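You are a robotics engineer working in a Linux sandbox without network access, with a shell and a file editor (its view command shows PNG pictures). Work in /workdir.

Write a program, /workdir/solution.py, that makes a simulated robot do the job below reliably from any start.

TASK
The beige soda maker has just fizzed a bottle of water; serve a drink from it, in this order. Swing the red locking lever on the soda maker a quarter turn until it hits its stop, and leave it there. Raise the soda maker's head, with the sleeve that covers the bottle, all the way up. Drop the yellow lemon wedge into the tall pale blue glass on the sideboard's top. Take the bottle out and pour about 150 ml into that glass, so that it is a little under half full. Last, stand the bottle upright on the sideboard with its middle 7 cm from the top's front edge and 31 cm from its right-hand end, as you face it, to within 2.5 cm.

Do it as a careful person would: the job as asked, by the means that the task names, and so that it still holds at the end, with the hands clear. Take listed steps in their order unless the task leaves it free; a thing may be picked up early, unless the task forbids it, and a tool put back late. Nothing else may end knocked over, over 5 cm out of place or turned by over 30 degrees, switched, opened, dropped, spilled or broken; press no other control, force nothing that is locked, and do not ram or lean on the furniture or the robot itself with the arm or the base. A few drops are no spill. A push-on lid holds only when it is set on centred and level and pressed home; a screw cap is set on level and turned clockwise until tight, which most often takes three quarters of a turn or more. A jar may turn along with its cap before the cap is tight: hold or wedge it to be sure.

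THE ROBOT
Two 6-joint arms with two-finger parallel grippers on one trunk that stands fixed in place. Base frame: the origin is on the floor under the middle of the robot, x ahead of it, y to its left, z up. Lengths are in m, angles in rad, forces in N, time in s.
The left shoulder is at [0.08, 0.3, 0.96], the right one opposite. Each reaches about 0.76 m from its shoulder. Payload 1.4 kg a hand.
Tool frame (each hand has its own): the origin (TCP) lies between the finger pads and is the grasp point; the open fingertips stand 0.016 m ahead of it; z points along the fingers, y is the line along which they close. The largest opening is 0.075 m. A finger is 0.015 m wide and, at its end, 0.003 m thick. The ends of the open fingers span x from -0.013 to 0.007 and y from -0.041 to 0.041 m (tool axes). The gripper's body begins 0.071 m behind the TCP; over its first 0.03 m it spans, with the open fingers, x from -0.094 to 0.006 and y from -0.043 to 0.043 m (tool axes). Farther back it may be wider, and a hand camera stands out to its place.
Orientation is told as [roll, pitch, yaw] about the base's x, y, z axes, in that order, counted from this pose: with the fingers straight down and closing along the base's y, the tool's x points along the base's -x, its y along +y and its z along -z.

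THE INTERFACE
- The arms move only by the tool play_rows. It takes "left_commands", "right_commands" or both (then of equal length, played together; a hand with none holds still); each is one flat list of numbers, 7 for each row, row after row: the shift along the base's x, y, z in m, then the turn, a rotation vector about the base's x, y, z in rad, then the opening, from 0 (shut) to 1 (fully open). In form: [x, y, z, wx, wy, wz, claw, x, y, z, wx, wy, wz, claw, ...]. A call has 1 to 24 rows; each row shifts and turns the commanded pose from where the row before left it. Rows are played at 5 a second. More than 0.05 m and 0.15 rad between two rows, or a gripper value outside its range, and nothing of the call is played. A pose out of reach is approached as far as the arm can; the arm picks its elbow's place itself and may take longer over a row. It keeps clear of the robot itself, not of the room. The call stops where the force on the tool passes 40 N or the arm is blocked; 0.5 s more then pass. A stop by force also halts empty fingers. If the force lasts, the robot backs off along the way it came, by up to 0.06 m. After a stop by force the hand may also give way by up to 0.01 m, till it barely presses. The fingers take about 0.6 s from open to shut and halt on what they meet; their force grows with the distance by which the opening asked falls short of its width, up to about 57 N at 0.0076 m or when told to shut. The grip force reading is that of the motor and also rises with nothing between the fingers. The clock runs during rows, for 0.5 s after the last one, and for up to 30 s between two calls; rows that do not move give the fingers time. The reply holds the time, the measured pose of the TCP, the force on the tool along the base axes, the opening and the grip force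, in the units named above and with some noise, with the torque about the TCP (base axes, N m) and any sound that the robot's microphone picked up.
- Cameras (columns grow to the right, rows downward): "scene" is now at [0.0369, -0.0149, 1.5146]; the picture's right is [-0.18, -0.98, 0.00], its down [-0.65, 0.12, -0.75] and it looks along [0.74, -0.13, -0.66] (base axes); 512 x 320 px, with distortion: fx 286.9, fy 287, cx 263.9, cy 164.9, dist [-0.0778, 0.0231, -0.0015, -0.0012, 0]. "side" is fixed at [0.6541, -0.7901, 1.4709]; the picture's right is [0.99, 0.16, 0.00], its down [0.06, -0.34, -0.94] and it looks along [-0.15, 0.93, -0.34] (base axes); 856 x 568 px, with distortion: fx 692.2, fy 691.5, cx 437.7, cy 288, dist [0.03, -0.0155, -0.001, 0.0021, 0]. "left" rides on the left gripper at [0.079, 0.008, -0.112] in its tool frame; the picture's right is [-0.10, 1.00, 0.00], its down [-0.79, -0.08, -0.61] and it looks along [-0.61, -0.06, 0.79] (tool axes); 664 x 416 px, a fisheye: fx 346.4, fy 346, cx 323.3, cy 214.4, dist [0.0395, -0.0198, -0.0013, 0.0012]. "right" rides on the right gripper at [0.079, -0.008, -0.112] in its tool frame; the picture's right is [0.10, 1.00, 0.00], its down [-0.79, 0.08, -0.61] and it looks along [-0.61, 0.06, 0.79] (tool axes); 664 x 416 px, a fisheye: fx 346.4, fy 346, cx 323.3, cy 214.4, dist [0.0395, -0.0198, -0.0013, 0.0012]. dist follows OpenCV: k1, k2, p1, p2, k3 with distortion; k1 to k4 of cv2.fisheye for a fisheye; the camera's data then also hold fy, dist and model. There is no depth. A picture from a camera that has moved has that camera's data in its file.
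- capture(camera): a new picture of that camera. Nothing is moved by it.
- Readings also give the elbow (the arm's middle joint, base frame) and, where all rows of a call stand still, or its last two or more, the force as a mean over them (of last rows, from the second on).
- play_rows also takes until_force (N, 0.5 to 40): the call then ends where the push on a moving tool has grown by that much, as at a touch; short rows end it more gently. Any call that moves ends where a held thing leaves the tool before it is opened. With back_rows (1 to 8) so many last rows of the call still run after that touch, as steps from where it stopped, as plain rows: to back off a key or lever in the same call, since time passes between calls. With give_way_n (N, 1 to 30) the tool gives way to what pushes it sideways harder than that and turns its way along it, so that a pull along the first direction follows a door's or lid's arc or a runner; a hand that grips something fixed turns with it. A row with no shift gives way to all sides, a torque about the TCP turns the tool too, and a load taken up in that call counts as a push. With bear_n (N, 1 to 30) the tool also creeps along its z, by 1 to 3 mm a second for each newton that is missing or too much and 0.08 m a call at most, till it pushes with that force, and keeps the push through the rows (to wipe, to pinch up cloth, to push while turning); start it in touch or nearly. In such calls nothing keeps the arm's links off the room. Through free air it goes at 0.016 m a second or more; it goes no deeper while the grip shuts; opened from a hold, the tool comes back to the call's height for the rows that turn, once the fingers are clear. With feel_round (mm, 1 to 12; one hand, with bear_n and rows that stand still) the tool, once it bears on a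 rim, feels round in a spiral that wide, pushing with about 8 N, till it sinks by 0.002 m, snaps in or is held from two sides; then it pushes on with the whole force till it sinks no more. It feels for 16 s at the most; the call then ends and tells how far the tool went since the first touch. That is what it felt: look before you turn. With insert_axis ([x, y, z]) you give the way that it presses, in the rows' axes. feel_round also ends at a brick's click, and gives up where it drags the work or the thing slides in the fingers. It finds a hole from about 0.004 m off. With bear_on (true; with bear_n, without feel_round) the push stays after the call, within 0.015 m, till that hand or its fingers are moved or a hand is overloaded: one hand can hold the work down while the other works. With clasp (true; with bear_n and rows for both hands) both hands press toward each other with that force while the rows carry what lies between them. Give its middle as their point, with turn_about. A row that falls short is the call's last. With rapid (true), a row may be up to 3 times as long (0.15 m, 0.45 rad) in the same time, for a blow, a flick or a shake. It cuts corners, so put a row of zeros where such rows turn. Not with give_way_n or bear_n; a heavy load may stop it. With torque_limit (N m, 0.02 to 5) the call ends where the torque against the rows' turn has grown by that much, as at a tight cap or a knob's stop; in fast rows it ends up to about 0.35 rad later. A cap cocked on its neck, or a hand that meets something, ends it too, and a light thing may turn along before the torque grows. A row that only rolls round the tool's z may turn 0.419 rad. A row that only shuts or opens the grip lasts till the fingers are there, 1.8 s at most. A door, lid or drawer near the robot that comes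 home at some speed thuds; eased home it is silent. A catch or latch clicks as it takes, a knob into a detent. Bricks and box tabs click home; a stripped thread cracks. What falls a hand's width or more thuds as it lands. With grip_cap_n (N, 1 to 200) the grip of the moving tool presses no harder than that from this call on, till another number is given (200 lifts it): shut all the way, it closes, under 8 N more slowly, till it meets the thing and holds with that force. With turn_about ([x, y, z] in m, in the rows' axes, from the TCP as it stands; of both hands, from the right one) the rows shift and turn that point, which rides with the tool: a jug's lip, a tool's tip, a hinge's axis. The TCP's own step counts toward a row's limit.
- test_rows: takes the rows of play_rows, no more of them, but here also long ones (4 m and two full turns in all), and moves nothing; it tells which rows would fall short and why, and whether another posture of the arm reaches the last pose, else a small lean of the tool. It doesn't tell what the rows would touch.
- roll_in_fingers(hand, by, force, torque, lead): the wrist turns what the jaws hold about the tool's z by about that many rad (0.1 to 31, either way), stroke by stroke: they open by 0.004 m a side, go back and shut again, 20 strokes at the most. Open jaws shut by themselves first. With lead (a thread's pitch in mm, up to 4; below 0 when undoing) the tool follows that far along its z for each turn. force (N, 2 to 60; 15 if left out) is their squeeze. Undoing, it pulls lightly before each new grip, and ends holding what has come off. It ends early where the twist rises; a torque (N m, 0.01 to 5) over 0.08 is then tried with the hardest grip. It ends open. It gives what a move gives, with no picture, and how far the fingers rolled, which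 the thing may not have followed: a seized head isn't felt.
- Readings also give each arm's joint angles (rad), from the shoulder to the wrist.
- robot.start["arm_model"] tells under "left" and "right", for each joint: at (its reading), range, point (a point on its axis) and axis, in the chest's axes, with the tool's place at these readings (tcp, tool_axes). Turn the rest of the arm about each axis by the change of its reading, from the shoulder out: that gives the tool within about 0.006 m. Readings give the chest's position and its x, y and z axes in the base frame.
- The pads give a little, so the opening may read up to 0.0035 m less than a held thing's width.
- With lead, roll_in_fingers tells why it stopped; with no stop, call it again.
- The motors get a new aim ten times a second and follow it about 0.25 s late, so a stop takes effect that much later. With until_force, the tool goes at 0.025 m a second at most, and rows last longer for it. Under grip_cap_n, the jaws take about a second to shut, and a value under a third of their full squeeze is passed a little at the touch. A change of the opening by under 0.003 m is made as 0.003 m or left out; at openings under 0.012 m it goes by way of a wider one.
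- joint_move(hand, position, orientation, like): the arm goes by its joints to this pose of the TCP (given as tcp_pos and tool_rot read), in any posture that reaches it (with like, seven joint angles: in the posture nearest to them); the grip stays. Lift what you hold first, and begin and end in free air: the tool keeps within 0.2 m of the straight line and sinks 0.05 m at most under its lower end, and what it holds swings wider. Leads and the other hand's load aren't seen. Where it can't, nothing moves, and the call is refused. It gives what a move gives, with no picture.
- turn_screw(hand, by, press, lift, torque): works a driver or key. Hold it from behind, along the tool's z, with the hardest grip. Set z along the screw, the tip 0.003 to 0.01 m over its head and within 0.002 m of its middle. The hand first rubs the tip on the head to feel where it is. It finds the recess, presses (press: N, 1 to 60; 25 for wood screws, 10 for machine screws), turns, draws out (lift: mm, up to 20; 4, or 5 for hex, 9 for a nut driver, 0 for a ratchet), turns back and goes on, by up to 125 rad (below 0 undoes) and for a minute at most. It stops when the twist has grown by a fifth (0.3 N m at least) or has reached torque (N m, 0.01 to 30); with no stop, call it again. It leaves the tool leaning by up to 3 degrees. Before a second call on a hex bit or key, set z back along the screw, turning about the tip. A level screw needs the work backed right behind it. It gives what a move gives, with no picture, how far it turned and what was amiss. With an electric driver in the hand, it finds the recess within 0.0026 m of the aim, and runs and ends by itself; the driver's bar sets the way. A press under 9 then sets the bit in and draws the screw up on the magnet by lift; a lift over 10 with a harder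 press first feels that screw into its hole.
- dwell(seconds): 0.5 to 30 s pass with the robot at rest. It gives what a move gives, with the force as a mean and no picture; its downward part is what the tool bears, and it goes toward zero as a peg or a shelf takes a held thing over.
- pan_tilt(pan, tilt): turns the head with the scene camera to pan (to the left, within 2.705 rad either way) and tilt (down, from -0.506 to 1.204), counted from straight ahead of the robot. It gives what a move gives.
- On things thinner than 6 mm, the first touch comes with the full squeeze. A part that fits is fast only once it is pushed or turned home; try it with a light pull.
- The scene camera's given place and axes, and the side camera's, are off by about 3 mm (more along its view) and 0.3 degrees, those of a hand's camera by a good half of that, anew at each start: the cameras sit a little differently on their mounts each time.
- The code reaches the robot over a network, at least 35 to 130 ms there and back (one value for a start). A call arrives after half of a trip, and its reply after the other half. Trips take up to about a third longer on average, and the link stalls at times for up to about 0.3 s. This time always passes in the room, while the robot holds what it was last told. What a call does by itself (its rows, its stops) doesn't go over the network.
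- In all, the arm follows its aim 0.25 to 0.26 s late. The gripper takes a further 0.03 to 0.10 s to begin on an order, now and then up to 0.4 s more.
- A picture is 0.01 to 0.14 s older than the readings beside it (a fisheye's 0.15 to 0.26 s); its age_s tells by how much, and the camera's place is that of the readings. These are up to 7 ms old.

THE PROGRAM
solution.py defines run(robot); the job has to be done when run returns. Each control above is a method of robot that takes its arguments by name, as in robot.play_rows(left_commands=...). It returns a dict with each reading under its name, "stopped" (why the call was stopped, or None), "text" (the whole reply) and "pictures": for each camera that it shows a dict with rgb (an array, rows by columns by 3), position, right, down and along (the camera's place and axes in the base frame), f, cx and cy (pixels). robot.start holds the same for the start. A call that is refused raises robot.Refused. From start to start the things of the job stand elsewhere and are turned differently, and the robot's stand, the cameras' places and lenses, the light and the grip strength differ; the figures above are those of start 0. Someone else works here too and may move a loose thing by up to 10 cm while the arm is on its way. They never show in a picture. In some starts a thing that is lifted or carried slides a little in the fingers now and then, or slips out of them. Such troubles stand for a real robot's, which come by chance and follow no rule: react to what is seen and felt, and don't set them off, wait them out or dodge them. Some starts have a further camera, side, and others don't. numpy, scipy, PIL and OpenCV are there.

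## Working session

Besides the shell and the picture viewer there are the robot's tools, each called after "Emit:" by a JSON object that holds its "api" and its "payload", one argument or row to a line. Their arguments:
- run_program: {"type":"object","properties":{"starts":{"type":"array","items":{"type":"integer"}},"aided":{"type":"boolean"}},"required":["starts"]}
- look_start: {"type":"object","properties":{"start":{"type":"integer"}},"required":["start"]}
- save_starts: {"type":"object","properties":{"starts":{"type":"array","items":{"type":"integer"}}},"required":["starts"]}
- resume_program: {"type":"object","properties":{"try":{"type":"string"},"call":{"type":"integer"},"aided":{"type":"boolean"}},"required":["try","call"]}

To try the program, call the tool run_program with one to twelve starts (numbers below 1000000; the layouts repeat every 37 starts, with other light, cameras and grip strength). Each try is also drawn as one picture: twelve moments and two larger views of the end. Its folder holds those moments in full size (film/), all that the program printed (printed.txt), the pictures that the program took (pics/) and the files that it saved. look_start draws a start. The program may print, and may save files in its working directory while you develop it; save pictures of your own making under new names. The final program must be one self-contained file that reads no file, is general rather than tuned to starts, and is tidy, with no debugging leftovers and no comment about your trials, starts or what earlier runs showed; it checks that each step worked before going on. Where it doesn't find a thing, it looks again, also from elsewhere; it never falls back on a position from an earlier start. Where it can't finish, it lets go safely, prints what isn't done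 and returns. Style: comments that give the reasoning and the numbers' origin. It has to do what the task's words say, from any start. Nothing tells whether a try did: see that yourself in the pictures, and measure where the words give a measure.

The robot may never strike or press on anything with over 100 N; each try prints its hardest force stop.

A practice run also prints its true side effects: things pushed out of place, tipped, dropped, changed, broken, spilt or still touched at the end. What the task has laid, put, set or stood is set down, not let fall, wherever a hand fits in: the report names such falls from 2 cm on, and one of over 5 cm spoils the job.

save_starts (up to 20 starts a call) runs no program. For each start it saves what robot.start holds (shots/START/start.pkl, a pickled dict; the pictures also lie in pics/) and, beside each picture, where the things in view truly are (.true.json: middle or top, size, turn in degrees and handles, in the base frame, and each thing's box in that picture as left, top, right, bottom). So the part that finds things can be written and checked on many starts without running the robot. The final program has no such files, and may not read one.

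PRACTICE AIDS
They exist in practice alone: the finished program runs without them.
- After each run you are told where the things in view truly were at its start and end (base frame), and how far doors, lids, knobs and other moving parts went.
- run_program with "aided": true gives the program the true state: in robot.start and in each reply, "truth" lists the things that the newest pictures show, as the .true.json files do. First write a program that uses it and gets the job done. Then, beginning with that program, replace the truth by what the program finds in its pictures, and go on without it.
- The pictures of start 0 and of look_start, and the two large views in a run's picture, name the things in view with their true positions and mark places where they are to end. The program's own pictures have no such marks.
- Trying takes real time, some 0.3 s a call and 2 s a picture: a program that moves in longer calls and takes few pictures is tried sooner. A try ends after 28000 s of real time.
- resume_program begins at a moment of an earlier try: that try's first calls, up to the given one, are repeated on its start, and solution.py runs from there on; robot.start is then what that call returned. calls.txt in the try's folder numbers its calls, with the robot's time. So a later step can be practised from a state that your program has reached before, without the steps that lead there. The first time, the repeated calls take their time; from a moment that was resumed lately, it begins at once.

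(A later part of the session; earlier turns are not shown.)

```bash
cd /workdir && cat src/40_finding.py src/50_workplace.py
```

```text
# ---------------------------------------------------------------- finding things

HEAD_CAMERA_ERROR = np.repeat([0.003, deg(0.3)], 3)  # as the robot's description gives it
# Outlines that fit score 0.6 to 0.85; laid over something else they score under 0.55.
GOOD_FIT = 0.56


def edge_match(view, solids, parts=None):
    """How well the outline of the solids, or of some of them, lies on the picture's edges as it stands (0 to 1)."""
    line = Outline(view, solids, 3.0)
    u, v = np.round(line.pixels).astype(int).T
    match = view.edges()[line.kinds, v, u][np.isin(line.names, list(parts or solids))]
    return float(match.sum() / (len(match) + 8))


def is_red(view):
    """The flag's pixels. Wood has as much green as lies midway between its red and blue; the flag has far less."""
    return (view.tones[..., 2] < -0.4) & (view.tones[..., 1] > 1.2)


def is_yellow(view):
    """The lemon's pixels: they have far more green than wood has, and less blue."""
    return (view.tones[..., 2] > 0.38) & (view.tones[..., 1] > 1.5)


def find_maker(view):
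    """The maker and the camera's error, or None. The red flag tells about where it is, the outline the rest."""
    guesses = []
    for blob in view.blobs(is_red(view), 10)[:5]:
        flag = view.on_level(blob.mean(0), PIVOT[2])
        if np.hypot(*flag[:2]) < 1.2 and view.ray(blob.mean(0))[2] < 0:
            for yaw in np.arctan2(flag[1], flag[0]) + deg(np.arange(-80, 81, 8)):
                x = np.r_[(flag - about(2, yaw) @ (PIVOT + FLAG.mean(0)))[:2], yaw]
                guesses.append((edge_match(view, Maker(*x).solids()), np.r_[x, np.zeros(6)]))
    fits = [settle(view, lambda x: as_seen(Maker(*x[:3]).solids(), view.eye, x[3:]), guess, guess,
                   np.r_[0.02, 0.02, 0.15, HEAD_CAMERA_ERROR])
            for _, guess in sorted(guesses, key=lambda guess: -guess[0])[:3]]
    best = max(fits, key=lambda fit: fit.score, default=Fit(None))
    return (Maker(*best.x[:3]), best.x[3:]) if best.score > GOOD_FIT else None


def find_top(view, maker):
    """The top's front right corner, facing as the top does, or None. It lies where the wood's colour ends."""
    def tones_at(frame, a, b, z):
        pixels = view.pixel(frame.place(np.stack(np.broadcast_arrays(a[:, None], b, z), -1)))
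        return view.sample(pixels)[..., 1], view.shows(pixels)

    def first_end(tones, seen):
        """Along the first axis: the index at which the wood ends in most columns, and the share of these."""
        wood, both = np.abs(tones - colour) < 0.55, seen[:-4] & seen[4:]
        ends = (wood[:-4] & ~wood[4:] & both).sum(1) / (both.sum(1) + 15)
        near = np.nonzero((ends > 0.6 * ends.max()) & (np.abs(np.arange(len(ends)) - ends.argmax()) < 4))[0]
        return np.average(near, weights=ends[near]) + 2 if len(near) else 0, ends.max()

    tones, seen = tones_at(maker, np.arange(-0.17, -0.08, 0.01), np.arange(-0.15, 0.35, 0.01), TOP)
    if not seen.any():
        return None
    colour, step, fronts = np.median(tones[seen]), 0.003, []
    # The slab's front face is of the same wood, so that the colour ends at its lower edge.
    for turned in deg(np.arange(-30, 30.1, 1.0)):
        frame = Frame(*maker.origin[:2], maker.yaw + turned)
        k, share = first_end(*tones_at(frame, np.arange(-0.1, -0.5, -step), np.arange(-0.2, 0.6, 0.008), TOP - SLAB))
        fronts.append((share, turned, -0.1 - k * step))
    share, turned, front = np.transpose(fronts)
    weights = np.maximum(share - 0.8 * share.max(), 1e-9)
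    frame = Frame(*maker.origin[:2], maker.yaw + np.average(turned, weights=weights))
    front = np.average(front, weights=weights)
    tones, seen = tones_at(frame, front + np.arange(0.03, 0.47, 0.004), np.arange(-0.08, -0.8, -step), TOP)
    k, end_share = first_end(tones.T, seen.T)
    if min(share.max(), end_share) < 0.3:
        return None
    return Frame(*frame.place([front, -0.08 - k * step, 0])[:2], frame.yaw)


def find_glass(view, spots):
    """The glass's foot, sought at these spots, or None. It is bluer than whatever is seen on either side of it."""
    across = np.cross(UP, unit((spots - view.eye) * [1, 1, 0]))
    offsets = GLASS_R * np.array([-1.35, -0.55, 0, 0.55, 1.35])
    heights = TOP + np.arange(0.015, 0.13, 0.015)
    pixels = view.pixel(spots[:, None, None] + heights[:, None, None] * UP + offsets[:, None] * across[:, None, None])
    warmth = view.sample(pixels.reshape(len(spots), -1, 2))[..., 1].reshape(pixels.shape[:-1])
    step = np.clip(warmth[..., [0, 4]].min(-1) - warmth[..., 1:4].max(-1), -0.2, 0.3)
    bluer = (step * view.shows(pixels).all(-1)).mean(1)
    fits = [Fit(None)]
    while bluer.max() > 0.05 and len(fits) < 4:
        guess = spots[bluer.argmax(), :2]
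        bluer[np.linalg.norm(spots[:, :2] - guess, axis=1) < 0.04] = 0
        fits.append(settle(view, lambda x: moved(GLASS, np.r_[x, 0]), guess, guess, np.full(2, 0.02), spacing=2.0))
    best = max(fits, key=lambda fit: fit.score)
    return np.r_[best.x, 0] if best.score > GOOD_FIT else None


def find_lemon(view, may_lie_at):
    """The wedge as it lies on the top, or None: a yellow patch of its size, turned as the patch is drawn out."""
    def patch_of(frame):
        solid = frame.place(LEMON)
        m = cv2.moments(view.pixel(solid[view.rim(solid)]).astype(np.float32))
        return m["m00"], np.array([[m["m10"], m["m01"]], [m["mu20"] - m["mu02"], 2 * m["mu11"]]]) / m["m00"]

    for blob in view.blobs(is_yellow(view), 12):
        middle, spread = blob.mean(0), np.cov(blob.T)
        spot = view.on_level(middle, LEMON_Z)
        if view.ray(middle)[2] > -0.05 or not may_lie_at(spot):
            continue
        drawn_out = [spread[0, 0] - spread[1, 1], 2 * spread[0, 1]]
        frame = min((Frame(*spot[:2], yaw) for yaw in deg(np.arange(0, 180, 4))),
                    key=lambda frame: np.linalg.norm(patch_of(frame)[1][1] - drawn_out))
        area, (centre, _) = patch_of(frame)
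        if 0.45 < len(blob) / area < 2.2:
            return Frame(*(2 * spot - view.on_level(centre, LEMON_Z))[:2], frame.yaw)
    return None


# The maker's moving parts: their solids, and the values that they may take.
MOVING = {"lever": (["flag"], deg(np.arange(0, 91, 3))), "lift": (list(MAKER_HEAD), np.arange(0, 0.136, 0.003))}


def fit_moving(view, maker, name, shift, twist):
    """Fit the camera's error and, as a seventh number, the maker's lever or lift. It may not be as expected."""
    parts, values = MOVING[name]
    spread, fits = np.r_[np.repeat([shift, twist], 3) / 2, 3 * values[1]], []

    def shape(x):
        return as_seen(maker.changed(**{name: x[6]}).solids(), view.eye, x)

    for left_out in ([], parts):
        error = camera_error(view, {k: v for k, v in maker.solids().items() if k not in left_out}, shift, twist).x
        match = np.array([edge_match(view, shape(np.r_[error, value]), parts) for value in values])
        peaks = sorted(np.nonzero(match == maximum_filter(match, 3))[0], key=lambda k: -match[k])[:3]
        fits += [settle(view, shape, guess, guess, spread) for guess in (np.r_[error, values[k]] for k in peaks)]
        best = max(fits, key=lambda fit: fit.score + fit.part(parts[0]))
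        if best.score > GOOD_FIT and abs(best.x[6] - getattr(maker, name)) < 2 * values[1]:
            break
    return best


def find_again(view, solids, foot, within):
    """The foot of a round thing that stood about there, or None."""
    reach = int(within * view.f / np.linalg.norm(foot + 0.1 * UP - view.eye)) + 4
    steps = within / 2 * np.array(list(itertools.product((0, -1, 1), repeat=2)))
    fit = seek(view, lambda x: moved(solids, np.r_[x, foot[2]]), foot[:2] + steps, np.full(2, within), reach)
    return np.r_[fit.x, foot[2]] if fit.score > GOOD_FIT else None


def unrolled(view, axis, radii, heights):
    """The brightness on a round wall, by height and by angle from its point nearest the camera; those angles."""
    angles = deg(np.arange(-180, 180, 3))
    around = np.array([heading(azimuth(view.eye - axis) + angle) for angle in angles])
    pixels = view.pixel(axis * [1, 1, 0] + np.multiply.outer(radii + 0 * heights, around) + heights[:, None, None] * UP)
    return np.where(view.shows(pixels), view.sample(pixels)[..., 0], np.nan), np.abs(angles)


def bottle_holds(view, foot):
    """The ml in the standing bottle, or None. It looks some 9% brighter below the water's line than above it."""
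    heights = foot[2] + np.arange(0.03, SHOULDER_H, 0.001)
    wall, angles = unrolled(view, foot, BOTTLE_R - 0.001, heights)
    step = np.nan_to_num(np.clip(wall[:-8] - wall[8:], -0.1, 0.1))[:, angles < deg(55)].mean(1)
    peak = (step > 0.7 * step.max()) & (np.abs(np.arange(len(step)) - step.argmax()) < 10)
    if step.max() < 0.06:
        return None
    return 1e6 * np.pi * (BOTTLE_R - 0.001) ** 2 * (heights[4:-4][peak].mean() - foot[2] - 0.002)


def water_in(view, glass):
    """The ml in the glass, or None. The water's edge is a dark line on both walls, with brighter water under it.

    The wedge hides it below 0.035 m. Edges seen through the empty glass score under 0.02, water over 0.026."""
    heights = np.arange(TOP + 0.025, RIM - 0.02, 0.0005)
    wall, angles = unrolled(view, glass, glass_inside(heights), heights)
    wall = gaussian_filter(wall, (1.6, 1.5), mode=("nearest", "wrap"))
    under, at, over = wall[:-14], wall[7:-7], wall[14:]
    step = np.nan_to_num(np.clip(under - at, -0.04, 0.04))
    line = np.nan_to_num(np.clip(np.minimum(under, over) - at, -0.03, 0.03))
    far = line[:, angles > deg(115)].mean(1)  # seen through the water, the far line lies 1 to 3 mm lower
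    score = (step + line)[:, angles < deg(55)].mean(1) + np.max([np.roll(far, k) for k in (2, 4, 6)], 0)
    score[heights[7:-7] < TOP + 0.035] = 0
    return glass_holds(heights[7:-7][score.argmax()]) if score.max() > 0.023 else None


# ---------------------------------------------------------------- the workplace

# How far a hand's camera may be off (m, rad): in a new posture, and a short move after a fix.
FAR_OFF, NEARLY_RIGHT = (0.012, 0.05), (0.005, 0.02)


def backed(pose, by):
    return pose[0] - by * pose[1][:, 2], pose[1]


class Workplace:
    """What is known of the things, and the two arms that work on them."""

    def __init__(self, robot):
        self.robot, self.readings = robot, dict(robot.start)
        self.arms = [Arm(robot, self.readings, side) for side in SIDE]
        self.parked, self.tried, self.head_error = set(), [], np.zeros(6)
        self.maker = self.top = self.glass = None
        self.bottle = None   # its foot, while it stands
        self.fill = None     # the ml in the bottle
        self.poured = 0.0    # the ml in the glass

    # ------------------------------------------------------------ looking from the head

    def picture(self, camera="scene"):
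        view = View(self.robot.capture(camera=camera)["pictures"][camera])
        if camera == "scene":
            view.correct(self.head_error[:3], turn(self.head_error[3:]))
        for arm in self.arms:
            arm.hide_in(view)
        return view

    def look_for(self, name, finder):
        """What the finder makes of a picture; if need be with the arms away, the head turned, or from the side."""
        found = finder(self.picture())
        if found is None:
            self.park(*self.arms)
            found = finder(self.picture())
        pan, tilt = self.readings["head pan, tilt"]
        turns = 0
        for left, down in ((0.35, 0), (-0.35, 0), (0, 0.25), (0.8, 0), (-0.8, 0)):
            if found is None:
                self.robot.pan_tilt(pan=pan + left, tilt=min(tilt + down, 1.2))
                found, turns = finder(self.picture()), turns + 1
        if turns and self.maker:
            self.robot.pan_tilt(pan=pan, tilt=tilt)
        if found is None and "side" in self.robot.start["pictures"]:
            found = finder(self.picture("side"))
        if found is None:
            raise Trouble(f"{name} isn't to be seen")
        return found

    def survey(self):
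        self.maker, self.head_error = self.look_for("the soda maker", find_maker)
        self.bottle = self.maker.place(BASE_TOP * UP)
        self.top = self.look_for("the sideboard's corner", lambda view: find_top(view, self.maker))
        self.fill = self.look_for("the water in the bottle", lambda view: bottle_holds(view, self.bottle))
        self.locate_glass()

    def is_free(self, spots):
        """Which spots lie on the top, in front of or beside the maker, where a loose thing may be."""
        (a, b, _), (depth, along_top, _) = self.maker.local(spots).T, self.top.local(spots).T
        return (depth > 0) & (depth < TOP_DEPTH) & (along_top > 0) & (b < 0.5) & ((np.abs(b) > 0.07) | (a < -0.07))

    def locate_glass(self):
        steps = np.arange(0.03, 1.0, 0.008)
        spots = self.top.place([[a, b, 0] for a in steps[steps < TOP_DEPTH] for b in steps])
        a, b, _ = self.maker.local(spots).T
        spots = spots[self.is_free(spots) & ((b < 0) | (a < -0.09))]  # the water filter on the left is blue, too
        self.glass = None
        self.glass = self.look_for("the glass", lambda view: find_glass(view, spots))

    def locate_maker(self):
        """Pushes shuffle the maker by some millimetres, and the bottle in it."""
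        inside = self.bottle is not None and self.bottle[2] > TOP + 0.005

        def finder(view):
            steps = np.array(list(itertools.product((0, -0.015, 0.015), (0,), (0, -0.1, 0.1))))
            fit = seek(view, lambda x: self.maker.changed(x=x[0], y=x[1], yaw=x[2]).solids(inside),
                       np.r_[self.maker.origin[:2], self.maker.yaw] + steps, np.array([0.02, 0.02, 0.15]), 40)
            return fit.x if fit.score > GOOD_FIT and len(fit.hits) > 100 else None

        x, y, yaw = self.look_for("the soda maker", finder)
        self.maker = self.maker.changed(x=x, y=y, yaw=yaw)
        if inside:
            self.bottle = self.maker.place(BASE_TOP * UP)

    # ------------------------------------------------------------ moving

    def blocks(self, *without):
        """What the arms keep clear of. Until the glass is found, it may stand anywhere ahead."""
        maker, top, parts = self.maker, self.top, {}
        if maker:
            base, *body = maker.body_blocks()
            parts.update(base=[base], body=body, head=maker.head_blocks(), lever=maker.lever_blocks())
            # Other appliances stand to the maker's left, as far forward as it does.
            parts["others"] = [block(maker.place([0.22, 1.165, 0]), maker.yaw, 0.25, 1.0, 0, 1.3)]
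        if top:
            parts["top"] = [block(top.place([0.5, 1.0, 0]), top.yaw, 0.5, 1.0, 0, TOP)]
            parts["wall"] = [block(top.place([TOP_DEPTH + 0.5, 0, 0]), top.yaw, 0.5, 3.0, 0, 3.0)]
            far_left = top.local(maker.origin)[1] + 1.4
            parts["others"].append(block(top.place([0.6, far_left, 0]), top.yaw, 0.5, 1.0, 0, 1.3))
        if self.bottle is not None:
            parts["bottle"] = bottle_blocks(self.bottle)
        parts["glass"] = [block([2.3, 0], 0, 2.0, 3.0, 0, RIM - 0.03) if self.glass is None
                          else post(self.glass, GLASS_R + 0.004, TOP, RIM)]
        return [row for name, rows in parts.items() if name not in without for row in rows]

    def choose(self, plans, room, **options):
        """The best plan, or None. One that is much like a plan that was tried in vain costs more."""
        for old, plan in itertools.product(self.tried, plans):
            if plan.arm is old.arm:
                plan.cost += 0.3 * np.exp(-np.linalg.norm(plan.poses[0][1] - old.poses[0][1]) / 0.3)
        return best_plan(plans, room, **options)

    def travel(self, arm, pose, gap=None):
        """Take one hand to a pose in free air. The other waits aside, so that the two never meet."""
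        self.park(*(other for other in self.arms if other is not arm))
        self.go(arm, pose, gap)

    def go(self, arm, pose, gap=None):
        self.parked.discard(arm)
        way = find_way(arm, arm.meant(), pose, max(arm.gap(), gap or 0), self.blocks())
        if way is None:
            raise Trouble(f"the {arm.side} hand has no clear way")
        if gap is not None:
            arm.opening = gap / FULL_GAP
        if arm.push.any():
            arm.carry(thinned(arm.meant(), way))
        else:
            arm.follow(way, 0.2, rest=1)

    def park(self, *arms):
        """Draw these arms in above the things, and swing them out of the head's view."""
        for arm in arms:
            if arm not in self.parked:
                p, R = arm.meant()
                if p[2] < RIM - 0.05 and not arm.push.any():
                    arm.follow([(p + 0.06 * UP, R)], 0.2)
                ahead = bearing(arm.side, self.maker.origin) if self.maker else 0.0
                swing = np.clip(ahead + SIDE[arm.side] * deg(70), deg(-80), deg(80))
                height, pitch = (1.27, GRIP_PITCH) if arm.push.any() else (1.12, -0.3)
                self.go(arm, (mount(arm.side) * [1, 1, 0] + 0.36 * heading(swing) + height * UP, aim(swing, pitch)))
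                self.parked.add(arm)

    # ------------------------------------------------------------ looking from the hands

    def fix(self, arm, off=NEARLY_RIGHT, solids=None):
        """Correct the arm by a picture of the maker, or of other solids. Returns the picture, or None."""
        view = arm.look()
        inside = self.bottle is not None and self.bottle[2] > TOP + 0.005
        fit = camera_error(view, solids or self.maker.solids(inside), *off)
        if fit.score < GOOD_FIT or len(fit.hits) < 60:
            return None
        arm.learn(view, fit.x)
        return view

    def fix_by_glass(self, arm):
        """Correct the arm by the glass. A correction that is too large for the arm means that the glass was moved."""
        error, before = arm.error, arm.pose()[0]
        if not self.fix(arm, FAR_OFF, moved(GLASS, self.glass)) or np.linalg.norm(arm.pose()[0] - before) > 0.035:
            arm.error = error
            raise Trouble("the glass isn't where it was seen")

    def measure(self, arm, name, off=NEARLY_RIGHT):
        """Correct the arm, and read the maker's lever or lift. Returns the reading's uncertainty."""
        view = arm.look()
        fit = fit_moving(view, self.maker, name, *off)
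        if fit.score < GOOD_FIT or fit.part(MOVING[name][0][0]) < 0.35:
            raise Trouble(f"the maker's {name} can't be made out")
        arm.learn(view, fit.x)
        setattr(self.maker, name, float(np.clip(fit.x[6], 0, MOVING[name][1][-1])))
        return fit.error[6]

    def stand_off(self, plan):
        """Take the hand to where it points at the plan's first pose, and an error of 0.04 m does no harm."""
        poses = [backed(plan.poses[0], by) for by in (0.06, 0.08, 0.1, 0.12, 0.15)]
        gaps = np.minimum(plan.gaps(self.blocks(), poses), 0.04)
        self.tried.append(plan)
        self.travel(plan.arm, poses[gaps.argmax()], plan.gap)

    def close_in(self, plan):
        """Go on to the plan's first pose. The arm is corrected far off, and again 0.03 m short of it."""
        arm = plan.arm
        for off, by in ((FAR_OFF, 0.03), (NEARLY_RIGHT, 0.0)):
            if not self.fix(arm, off) and off is FAR_OFF:
                raise Trouble(f"the {arm.side} hand can't make out the maker")
            arm.follow([backed(plan.poses[0], by)], 0.07 if by else 0.04)
            arm.trim(0.003 if by else 0.0012)

    def back_off(self):
        """After trouble, take each hand that is at work out the way it came."""
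        for arm in self.arms:
            if arm not in self.parked and not arm.push.any():
                arm.start_afresh()
                pose = arm.pose()
                if clearance(arm.side, [pose], arm.balls(arm.gap()), self.blocks())[0] < 0.03:
                    arm.follow([backed(pose, 0.08)], 0.06)

    def persist(self, attempt, times):
        """Make attempts until one has seen that its step is done."""
        self.tried, reason = [], "it didn't hold"
        for _ in range(times):
            try:
                if attempt(self):
                    return
            except Trouble as trouble:
                reason = str(trouble)
                self.back_off()
        raise Trouble(reason)
```

```bash
cd /workdir && cat src/60_maker.py src/70_lemon.py
```

```text
# ---------------------------------------------------------------- the lever
# A fingertip pushes the flag round. It takes about 0.05 N m.

QUARTER, LEVER_TORQUE = np.pi / 2, 0.05


def lever_stroke(arm, maker, R, gap, finger, radius, end, cost):
    """The tip pushes the flag's long end away (radius above 0), or sweeps its short end aside (below 0)."""
    tip = np.vstack([finger_points(gap, sign, [0.016]) for sign in ((1, -1) if gap == 0 else (finger,))]) @ R.T
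    angles, poses, ways = np.linspace(min(maker.lever, end - 0.2), end, 6), [], []
    for angle in angles:
        outward = heading(maker.yaw + angle - np.pi / 2)
        way = np.sign(radius) * heading(maker.yaw + angle)
        # The tip's foremost corner touches. The flag's face is 0.004 m from its middle.
        corner = np.average(tip, 0, np.exp(tip @ way / 0.001)) * [1, 1, 0] + tip.mean(0) * UP
        poses.append((maker.place(PIVOT) + 0.003 * UP + radius * outward - 0.004 * way - corner, R))
        ways.append(way)
    before, after = (poses[0][0] - 0.007 * ways[0], R), (poses[-1][0] - 0.009 * ways[-1], R)
    return Plan(arm, gap, [before, *poses, after], cost, angles=angles, ways=ways, tip=tip.mean(0) @ R,
                force=LEVER_TORQUE / abs(radius))


def plan_lever(work):
    maker, plans = work.maker, []
    pivot = maker.place(PIVOT)
    # Where the hand doesn't fit all the way round the long end, the short end has to finish the turn.
    strokes = [(0.021, QUARTER, 0.0)]
    strokes += [(0.021, deg(62), 0.5), (0.021, deg(52), 0.6)] if maker.lever < deg(42) else [(-0.012, QUARTER, 0.1)]
    for arm, off, pitch, roll in itertools.product(work.arms, deg([-30, -20, -10, -5, 0, 5, 10, 20, 30, 40]),
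                                                   deg([0, 12, 22]), deg([-90, -60, -30, 0, 30, 60, 90])):
        R = aim(bearing(arm.side, pivot) + off, pitch, roll)
        if arm.spare([(pivot - 0.045 * R[:, 2], R)])[0] > 0:
            plans += [lever_stroke(arm, maker, R, gap, finger, radius, end, cost + 0.1 * abs(off) + 0.2 * pitch + gap)
                      for gap, finger in ((0, 1), (FULL_GAP, 1), (FULL_GAP, -1)) for radius, end, cost in strokes]
    blocks = work.blocks("lever")

    def room(plan):
        first, *stroke, last = plan.poses
        ways_in = [[backed(pose, by) for by in (0, 0.015, 0.03, 0.06)] for pose in (first, last)]
        least = plan.gaps(blocks, stroke).min()
        if least > 0:
            balls = plan.arm.balls(plan.gap)
            for angle, poses, own in [(plan.angles[0], ways_in[0], balls), (plan.angles[-1], ways_in[1], balls),
                                      *((angle, [pose], balls[balls[:, 2] < 0]) for angle, pose in zip(plan.angles, stroke))]:
                least = min(least, gaps_to(maker.changed(lever=angle).lever_blocks(), poses, own).min() + 0.004)
            least = min(least, plan.gaps(blocks, ways_in[0] + ways_in[1]).min())
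        return least

    return work.choose(plans, room, least_spare=0.002)


def swing_lever(work):
    plan = plan_lever(work)
    if not plan:
        raise Trouble("no hand gets at the lever")
    work.stand_off(plan)
    work.close_in(plan)
    arm, (_, *stroke, after) = plan.arm, plan.poses
    arm.push_at, rows = plan.tip, []
    for pose, way in zip(stroke, plan.ways):
        rows += arm.rows_through([pose], 0.04, plan.force * way)
    if plan.angles[-1] == QUARTER:  # a little farther and harder, to be sure of the stop
        rows += arm.rows_through([(pose[0] + 0.002 * way, pose[1])], 0.04, 1.6 * plan.force * way) + [STILL] * 2
    rows += arm.rows_through([pose], 0.04, 0 * UP) + arm.rows_through([after], 0.04) + [STILL]
    work.maker.lever = plan.angles[-1]
    arm.play(rows)
    arm.follow([backed(after, 0.07)], 0.08, rest=1)
    doubt = work.measure(arm, "lever")
    if plan.angles[-1] < QUARTER or work.maker.lever < QUARTER - deg(3) - min(2 * doubt, deg(10)):
        return False
    work.maker.lever = QUARTER
    return True


# ---------------------------------------------------------------- the head
# It sticks at the bottom harder than the soft wrist can lift, and a harder pull would tip the maker.
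# So the fingers first squeeze it up against the open latch. From there a finger under its tab lifts it.

def plan_squeeze(work):
    """The upper finger has to lie over the latch, the lower under the head, and neither near the fizz button."""
    maker, plans = work.maker, []
    latch = maker.place([[a, PIVOT[1], LATCH_TOP] for a in (0.013, 0.02, 0.027)])
    underside = maker.place([[a, -0.031, HEAD_UNDERSIDE] for a in np.arange(-0.02, 0.04, 0.005)])
    tips = maker.place([[a, b, (LATCH_TOP + HEAD_UNDERSIDE) / 2] for a in np.arange(0.01, 0.055, 0.003)
                        for b in np.arange(-0.044, -0.015, 0.002)])
    button = post(maker.place([0.005, 0, 0]), 0.022, 1.15, 1.2)  # with the way that it rises
    near = [button, maker.lever_blocks()[0], post(maker.origin, 0.0233, 1.08, 1.13), *maker.body_blocks()[1:]]
    fingers = np.vstack([finger_points(gap, sign, [0.016, 0.002, -0.012, -0.03], 3)
                         for gap in (FULL_GAP, 0.056) for sign in (1, -1)])
    for yaw, roll in itertools.product(deg(np.arange(-10, 91, 10)), deg([70, 80, 90, 100, 110, -80, -90, -100])):
        R = aim(maker.yaw + yaw, 0, roll)
        P = tips - 0.016 * R[:, 2]
        hold = np.min([inside_finger((spots - P[:, None]) @ R).max(1) for spots in (latch, underside)], 0)
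        margin = np.minimum(hold, distance_to(near, P[:, None] + fingers @ R.T).min(1) - 0.001)
        if margin.max() > 0:
            cost = np.exp(-margin.max() / 0.004) + 0.4 * abs(abs(roll) - QUARTER)
            plans += [Plan(arm, FULL_GAP, [(P[margin.argmax()], R)], cost, margin=margin.max()) for arm in work.arms]
    blocks = work.blocks()
    return work.choose(plans, lambda plan: plan.gaps(
        blocks, [backed(plan.poses[0], by) for by in (0, 0.015, 0.03, 0.06)]).min(), wanted=0.003)


def squeeze_head(work):
    plan = plan_squeeze(work)
    if not plan:
        raise Trouble("no hand gets at the maker's head")
    work.stand_off(plan)
    work.close_in(plan)
    arm, (p, R) = plan.arm, plan.poses[0]
    # The jaws stop at 0.058 m while it sticks, and at the head's own 0.042 m once it has come loose.
    for force in (28, 40, 55):
        arm.set_gap(0, grip_cap_n=force)
        arm.play([STILL] * 4)
        if arm.gap() < 0.052:
            break
    work.maker.lift = float(np.clip(0.056 - arm.gap(), 0, 0.015))
    p = p + work.maker.lift / 2 * UP
    arm.follow([(p, R)], 0.05)
    arm.set_gap(FULL_GAP, grip_cap_n=200)
    arm.follow([backed((p, R), 0.07)], 0.07, rest=1)
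    work.measure(arm, "lift")


def plan_lift(work):
    """With the hand on its side, the lower fingertip goes under the tab."""
    maker, plans = work.maker, []
    for arm, yaw, pitch, roll in itertools.product(work.arms, deg(np.arange(-40, 41, 10)), deg([0, 10]), deg([90, -90])):
        R = aim(maker.yaw + yaw, pitch, roll)
        tip = np.array([-0.003, -np.sign(R[2, 1]) * FULL_GAP / 2, 0.016])
        poses = [(maker.place([-0.056 - 0.006 * abs(np.sin(yaw)), 0, TAB_UNDERSIDE + lift]) - R @ tip, R)
                 for lift in (maker.lift - 0.008, maker.lift, HEAD_TRAVEL)]
        plans.append(Plan(arm, FULL_GAP, poses, 0.4 * yaw ** 2 + 0.3 * pitch, tip=tip))
    low, high = work.blocks(), work.blocks("head")
    return work.choose(plans, lambda plan: min(
        plan.gaps(low, [backed(plan.poses[0], by) for by in (0, 0.03, 0.06)]).min(),
        plan.gaps(high, between(*plan.poses[1:], 0.035)).min()), wanted=0.003, least_spare=0.012)


def lift_head(work):
    plan = plan_lift(work)
    if not plan:
        raise Trouble("no hand gets under the maker's tab")
    force = 13.5 + 1.2 * sum(hasattr(old, "tip") for old in work.tried)  # it slides from about 13 N on
    work.stand_off(plan)
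    work.close_in(plan)
    arm, (_, under, (top, R)) = plan.arm, plan.poses
    arm.push_at, arm.heard = plan.tip - [0, 0, 0.008], ""
    # The push bends the arm by some 0.14 m. It is built up and taken off within one call, since the
    # robot would take the arm for blocked. Once moving, the head runs some 0.02 m ahead of the hand.
    end = max(top[2] - 0.02, under[0][2] + 0.005) * UP + top * [1, 1, 0]
    rows = arm.rows_through([under], 0.2, force * UP) + arm.rows_through([(end, R)], 0.06) + [STILL] * 2
    arm.play(rows + arm.rows_through([(end - 0.01 * UP, R)], 0.2, 0 * UP) + [STILL])
    p = arm.meant()[0] - max(arm.miss()[0][2], 0) * UP
    work.maker.lift = HEAD_TRAVEL if "click" in arm.heard else work.maker.lift + max(p[2] - under[0][2], 0)
    arm.follow([(p, R), backed((p, R), 0.09)], 0.08, rest=1)
    work.measure(arm, "lift", FAR_OFF)


def raise_head(work):
    if work.tried and work.maker.lift > 0.008:
        work.locate_maker()
    if work.maker.lift < 0.008:
        squeeze_head(work)
    if work.maker.lift < 0.008:
        return False
    lift_head(work)
    if work.maker.lift < HEAD_TRAVEL - 0.005:
        return False
    work.maker.lift = HEAD_TRAVEL
    return True


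# ---------------------------------------------------------------- the lemon wedge

WEDGE_LENGTH, WEDGE_WIDTH = 0.044, 0.014
PINCH = np.array([0.0, 0.0, 0.011])  # where the wedge's middle is held, in the tool frame
GENTLE = 5                           # N: soft food keeps a dent from 7 N on


def wedge_balls(way):
    """The held wedge, lying along that direction of the tool frame."""
    return np.array([[*(PINCH + t * way), WEDGE_WIDTH / 2 + 0.001] for t in (-0.016, 0, 0.016)])


def pinching(spot, R, width):
    """The pose at which fingers that are this far apart touch the top on either side of the spot."""
    lowest = min((finger_points(width, sign) @ R[2]).min() for sign in (1, -1))
    return (spot - R @ PINCH) * [1, 1, 0] + (TOP - lowest) * UP, R


def pick_plans(arm, lemon):
    """The fingers close level, across the wedge or, less surely, on its ends."""
    plans, lengthwise = [], heading(lemon.yaw)
    for off, pitch, roll in itertools.product(deg(np.arange(-50, 51, 10)), deg([-85, -70, -55, -42, -30]),
                                              deg(np.arange(-90, 91, 15))):
        R = aim(bearing(arm.side, lemon.origin) + off, pitch, roll)
        slope, askew = np.arcsin(abs(R[2, 1])), np.arcsin(min(abs(level(R[:, 1]) @ lengthwise), 1))
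        if slope < deg(25) and not deg(25) < askew < deg(80):
            by_ends = askew > 1
            width = WEDGE_LENGTH if by_ends else WEDGE_WIDTH
            cost = 2 * slope ** 2 + 0.1 * abs(off) + 0.15 * abs(pitch + deg(55)) + 0.05 * abs(roll)
            cost += 0.6 + 8 * (askew - np.pi / 2) ** 2 if by_ends else 2 * askew ** 2
            p, _ = pinching(lemon.origin, R, width)
            plans.append(Plan(arm, min(width + 0.04, FULL_GAP), [(p, R), (p + 0.035 * UP, R)], cost, width=width,
                              way=np.array([0, 1.0, 0]) if by_ends else unit(lengthwise @ R * [1, 0, 1])))
    return plans


def room_to_pick(work, plan):
    (p, R), hover = plan.poses
    balls = plan.arm.balls(plan.gap)
    over_top = gaps_to(work.blocks("bottle", "base", "glass"), [(p, R)], balls[balls[:, 2] < -0.03])[0]
    return min(over_top - 0.004, plan.gaps(work.blocks("top"), [(p, R), hover, backed(hover, 0.06)]).min() - 0.004)


def plan_drop(work, arm, wedge):
    """The wedge hangs over the glass's middle, as upright as may be, with it and the fingers just above the rim."""
    plans = []
    for off, pitch in itertools.product(deg(np.arange(-30, 31, 10)), deg(np.arange(-70, 11, 10))):
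        R = aim(bearing(arm.side, work.glass) + off, pitch)
        lowest = min((wedge[:, :3] @ R[2] - wedge[:, 3]).min(), (finger_points(0.04, 1) @ R[2]).min())
        p = work.glass - R @ PINCH * [1, 1, 0] + (RIM + 0.01 - lowest) * UP
        lying = np.linalg.norm((R @ (wedge[-1, :3] - wedge[0, :3]))[:2])
        plans.append(Plan(arm, 0.04, [(p, R)], 0.2 * abs(off) + 6 * lying + 0.2 * abs(pitch + deg(20))))
    blocks = work.blocks()
    return work.choose(plans, lambda plan: plan.gaps(blocks, [plan.poses[0], backed(plan.poses[0], 0.05)]).min())


def plan_pick(work, lemon):
    """A hand that also reaches the glass comes first, since another has to pass the wedge on."""
    plans = []
    for arm in work.arms:
        drop = plan_drop(work, arm, wedge_balls(np.array([0.7, 0, 0.7])))
        for plan in pick_plans(arm, lemon):
            plan.cost += drop.cost if drop else 2.5
            plans.append(plan)
    return work.choose(plans, lambda plan: room_to_pick(work, plan), wanted=0.01)


def lemon_on_top(work, view):
    def may_lie_at(spot):
        # Seen through the glass, a wedge in it seems to lie behind it.
        return work.is_free(spot[None])[0] and not view.cover(work.glass + GLASS["clear glass"], 2)[
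            tuple(np.clip(view.pixel(spot), 0, [view.width - 1, view.height - 1]).astype(int)[::-1])]

    return find_lemon(view, may_lie_at)


def touch_down(arm, pose):
    """Lower the fingertips until the top holds them back, which shows as a lag behind their goal."""
    for depth in (0.008, 0.015, 0.022):
        arm.follow([(pose[0] - depth * UP, pose[1])], 0.05, rest=1)
        lag = -arm.miss()[0][2]
        if lag > 0.004:
            return pose[0] - (depth - lag) * UP, pose[1]
    raise Trouble("the fingers don't meet the top")


def sight_lemon(arm, spot, leeway):
    """The wedge's place as this hand sees it. Looking at a slant, it tells its bearing better than its distance."""
    view = arm.look()
    seen = find_lemon(view, lambda there: np.linalg.norm((there - spot)[:2]) < 0.15)
    if seen:
        ahead, steep = level(spot - view.eye), -unit(spot + LEMON_Z * UP - view.eye)[2]
        shift = seen.origin - spot
        shift -= (1 - steep) * (shift @ ahead) * ahead
        if np.linalg.norm(shift) < leeway:
            return spot + shift
    raise Trouble("the lemon wedge isn't where it was seen")


def face_maker(work, arm, near, gap):
    """Pointing down, a hand's camera sees too little of the maker. So it looks at that first, from close by."""
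    toward = work.maker.place([0.05, 0, 0]) - near
    plans = [Plan(arm, gap, [(near + up * UP - back * level(toward), aim(yaw, deg(-30)))],
                  wrap(yaw - azimuth(toward)) ** 2 + 2 * (up + back))
             for yaw in bearing(arm.side, near) + deg(np.arange(-50, 51, 10))
             for up in (0.04, 0.08, 0.13) for back in (0.03, 0.07, 0.12)]
    blocks = work.blocks()
    plan = best_plan(plans, lambda plan: plan.gaps(blocks).min() - 0.03, 0.01)
    if plan:
        work.travel(arm, plan.poses[0], gap)
        work.fix(arm, FAR_OFF)


def pick_lemon(work, lemon, plan):
    arm, (p, R) = plan.arm, plan.poses[0]
    work.tried.append(plan)
    start = backed((p + 0.06 * UP, R), 0.05)
    face_maker(work, arm, start[0], plan.gap)
    work.travel(arm, start, plan.gap)
    spot = sight_lemon(arm, lemon.origin, 0.03)
    arm.follow([(pinching(spot, R, plan.width)[0] + 0.03 * UP, R)], 0.08)
    arm.trim(0.002)
    p, _ = touch_down(arm, pinching(sight_lemon(arm, spot, 0.015), R, plan.width))
    sink = (plan.gap - plan.width) / 2 * abs(R[2, 1])  # on a slope, the lower finger rises as it closes
    arm.follow([(p - (0.002 + sink) * UP, R)], 0.05)
    arm.set_gap(0, grip_cap_n=GENTLE)
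    arm.play([STILL] * 2)
    arm.load = wedge_balls(plan.way)
    arm.follow([(p + 0.07 * UP, R)], 0.08, rest=1)
    if abs(arm.gap() - plan.width) > 0.009 or arm.gap() < 0.007:
        let_go_of_lemon(arm, plan.gap)
        raise Trouble("the fingers missed the lemon wedge")


def let_go_of_lemon(arm, gap):
    arm.load = arm.load[:0]
    arm.set_gap(gap, grip_cap_n=200)


def pass_lemon_on(work, plan):
    """Lay the wedge down where the other hand gets it, pointing the way that hand comes."""
    arm, other = plan.arm, next(arm for arm in work.arms if arm is not plan.arm)
    plans = []
    for a, b, turned in itertools.product((0.04, 0.08, 0.12), np.arange(0.1, 0.7, 0.04), deg(np.arange(-90, 91, 15))):
        spot, R = work.top.place([a, b, 0]), about(2, turned) @ plan.poses[0][1]
        yaw = azimuth(R @ plan.way)
        taking = aim(bearing(other.side, spot), deg(-50))
        spare = other.spare([pinching(spot, taking, WEDGE_WIDTH)])[0]
        cost = np.exp(-max(spare, 0) / 0.03) + np.sin(yaw - bearing(other.side, spot)) ** 2 + 0.1 * abs(turned)
        p, _ = pinching(spot, R, plan.width)
        if spare > 0.01 and distance_to(work.blocks("top"), spot + LEMON_Z * UP) > 0.06:
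            plans.append(Plan(arm, plan.gap, [(p, R), (p + 0.06 * UP, R)], cost))
    place = best_plan(plans, lambda plan: room_to_pick(work, plan), 0.01)
    if not place:
        raise Trouble("the lemon wedge can't be passed on")
    work.travel(arm, place.poses[1])
    arm.follow([(place.poses[0][0] + 0.025 * UP, place.poses[0][1])], 0.08)
    arm.trim(0.002)
    p, R = touch_down(arm, place.poses[0])
    arm.follow([(p, R)], 0.05)
    let_go_of_lemon(arm, plan.gap)
    arm.follow([(p + 0.07 * UP, R)], 0.08)


def drop_lemon(work, plan):
    """Correct the hand by the glass from a little short of it, then open the fingers over it."""
    arm, (p, R) = plan.arm, plan.poses[0]
    work.tried.append(plan)
    ahead = level(R[:, 2])
    looks = [Plan(arm, 0.02, [(work.glass - back * ahead + (RIM + up) * UP, aim(azimuth(ahead), deg(pitch)))],
                  abs(up - 0.05) + abs(back - 0.09) + 0.005 * abs(pitch + 35))
             for back in (0.09, 0.12, 0.15) for up in (0.05, 0.07, 0.09) for pitch in (-45, -35, -25)]
    blocks = work.blocks()
    look = best_plan(looks, lambda look: look.gaps(blocks).min() - 0.025, 0.01)
    if not look:
        raise Trouble("the hand can't look at the glass")
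    work.travel(arm, look.poses[0])
    work.fix_by_glass(arm)
    arm.follow([(p + 0.015 * UP - 0.04 * ahead, R)], 0.1, rest=1)
    work.fix(arm, solids=moved(GLASS, work.glass))
    arm.follow([(p + 0.01 * UP, R)], 0.05)
    arm.trim(0.003)
    arm.follow([(p, R)], 0.05, rest=1)
    if arm.gap() < 0.007:
        raise Trouble("the lemon wedge slipped out")
    let_go_of_lemon(arm, arm.gap() + 0.025)
    arm.follow([(p + 0.03 * UP - 0.08 * ahead, R)], 0.1)


def lemon_in_glass(work, view):
    """Whether the glass's foot looks yellower than its upper half, which the same wall tints the same."""
    def tone(low, high):
        pixels = view.pixel(work.glass + np.array([[x, y, z] for x in np.arange(-0.018, 0.02, 0.004)
                                                   for y in np.arange(-0.018, 0.02, 0.004) for z in (low, high)]))
        return np.percentile(view.sample(pixels[None])[0, :, 2], 90)

    return tone(TOP + 0.012, TOP + 0.025) - tone(TOP + 0.07, TOP + 0.09)


def serve_lemon(work):
    arm = next((arm for arm in work.arms if len(arm.load) and arm.gap() > 0.007), None)
    if work.tried:
        work.locate_glass()
    if not arm:
        for hand in work.arms:
            hand.load = hand.load[:0]
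        lemon = work.look_for("the lemon wedge", lambda view: lemon_on_top(work, view))
        work.pick = plan_pick(work, lemon)
        if not work.pick:
            raise Trouble("no hand gets at the lemon wedge")
        pick_lemon(work, lemon, work.pick)
        arm = work.pick.arm
    plan = plan_drop(work, arm, arm.load)
    if not plan:
        pass_lemon_on(work, work.pick)
        return False
    drop_lemon(work, plan)
    work.park(arm)
    return not lemon_on_top(work, work.picture())
```

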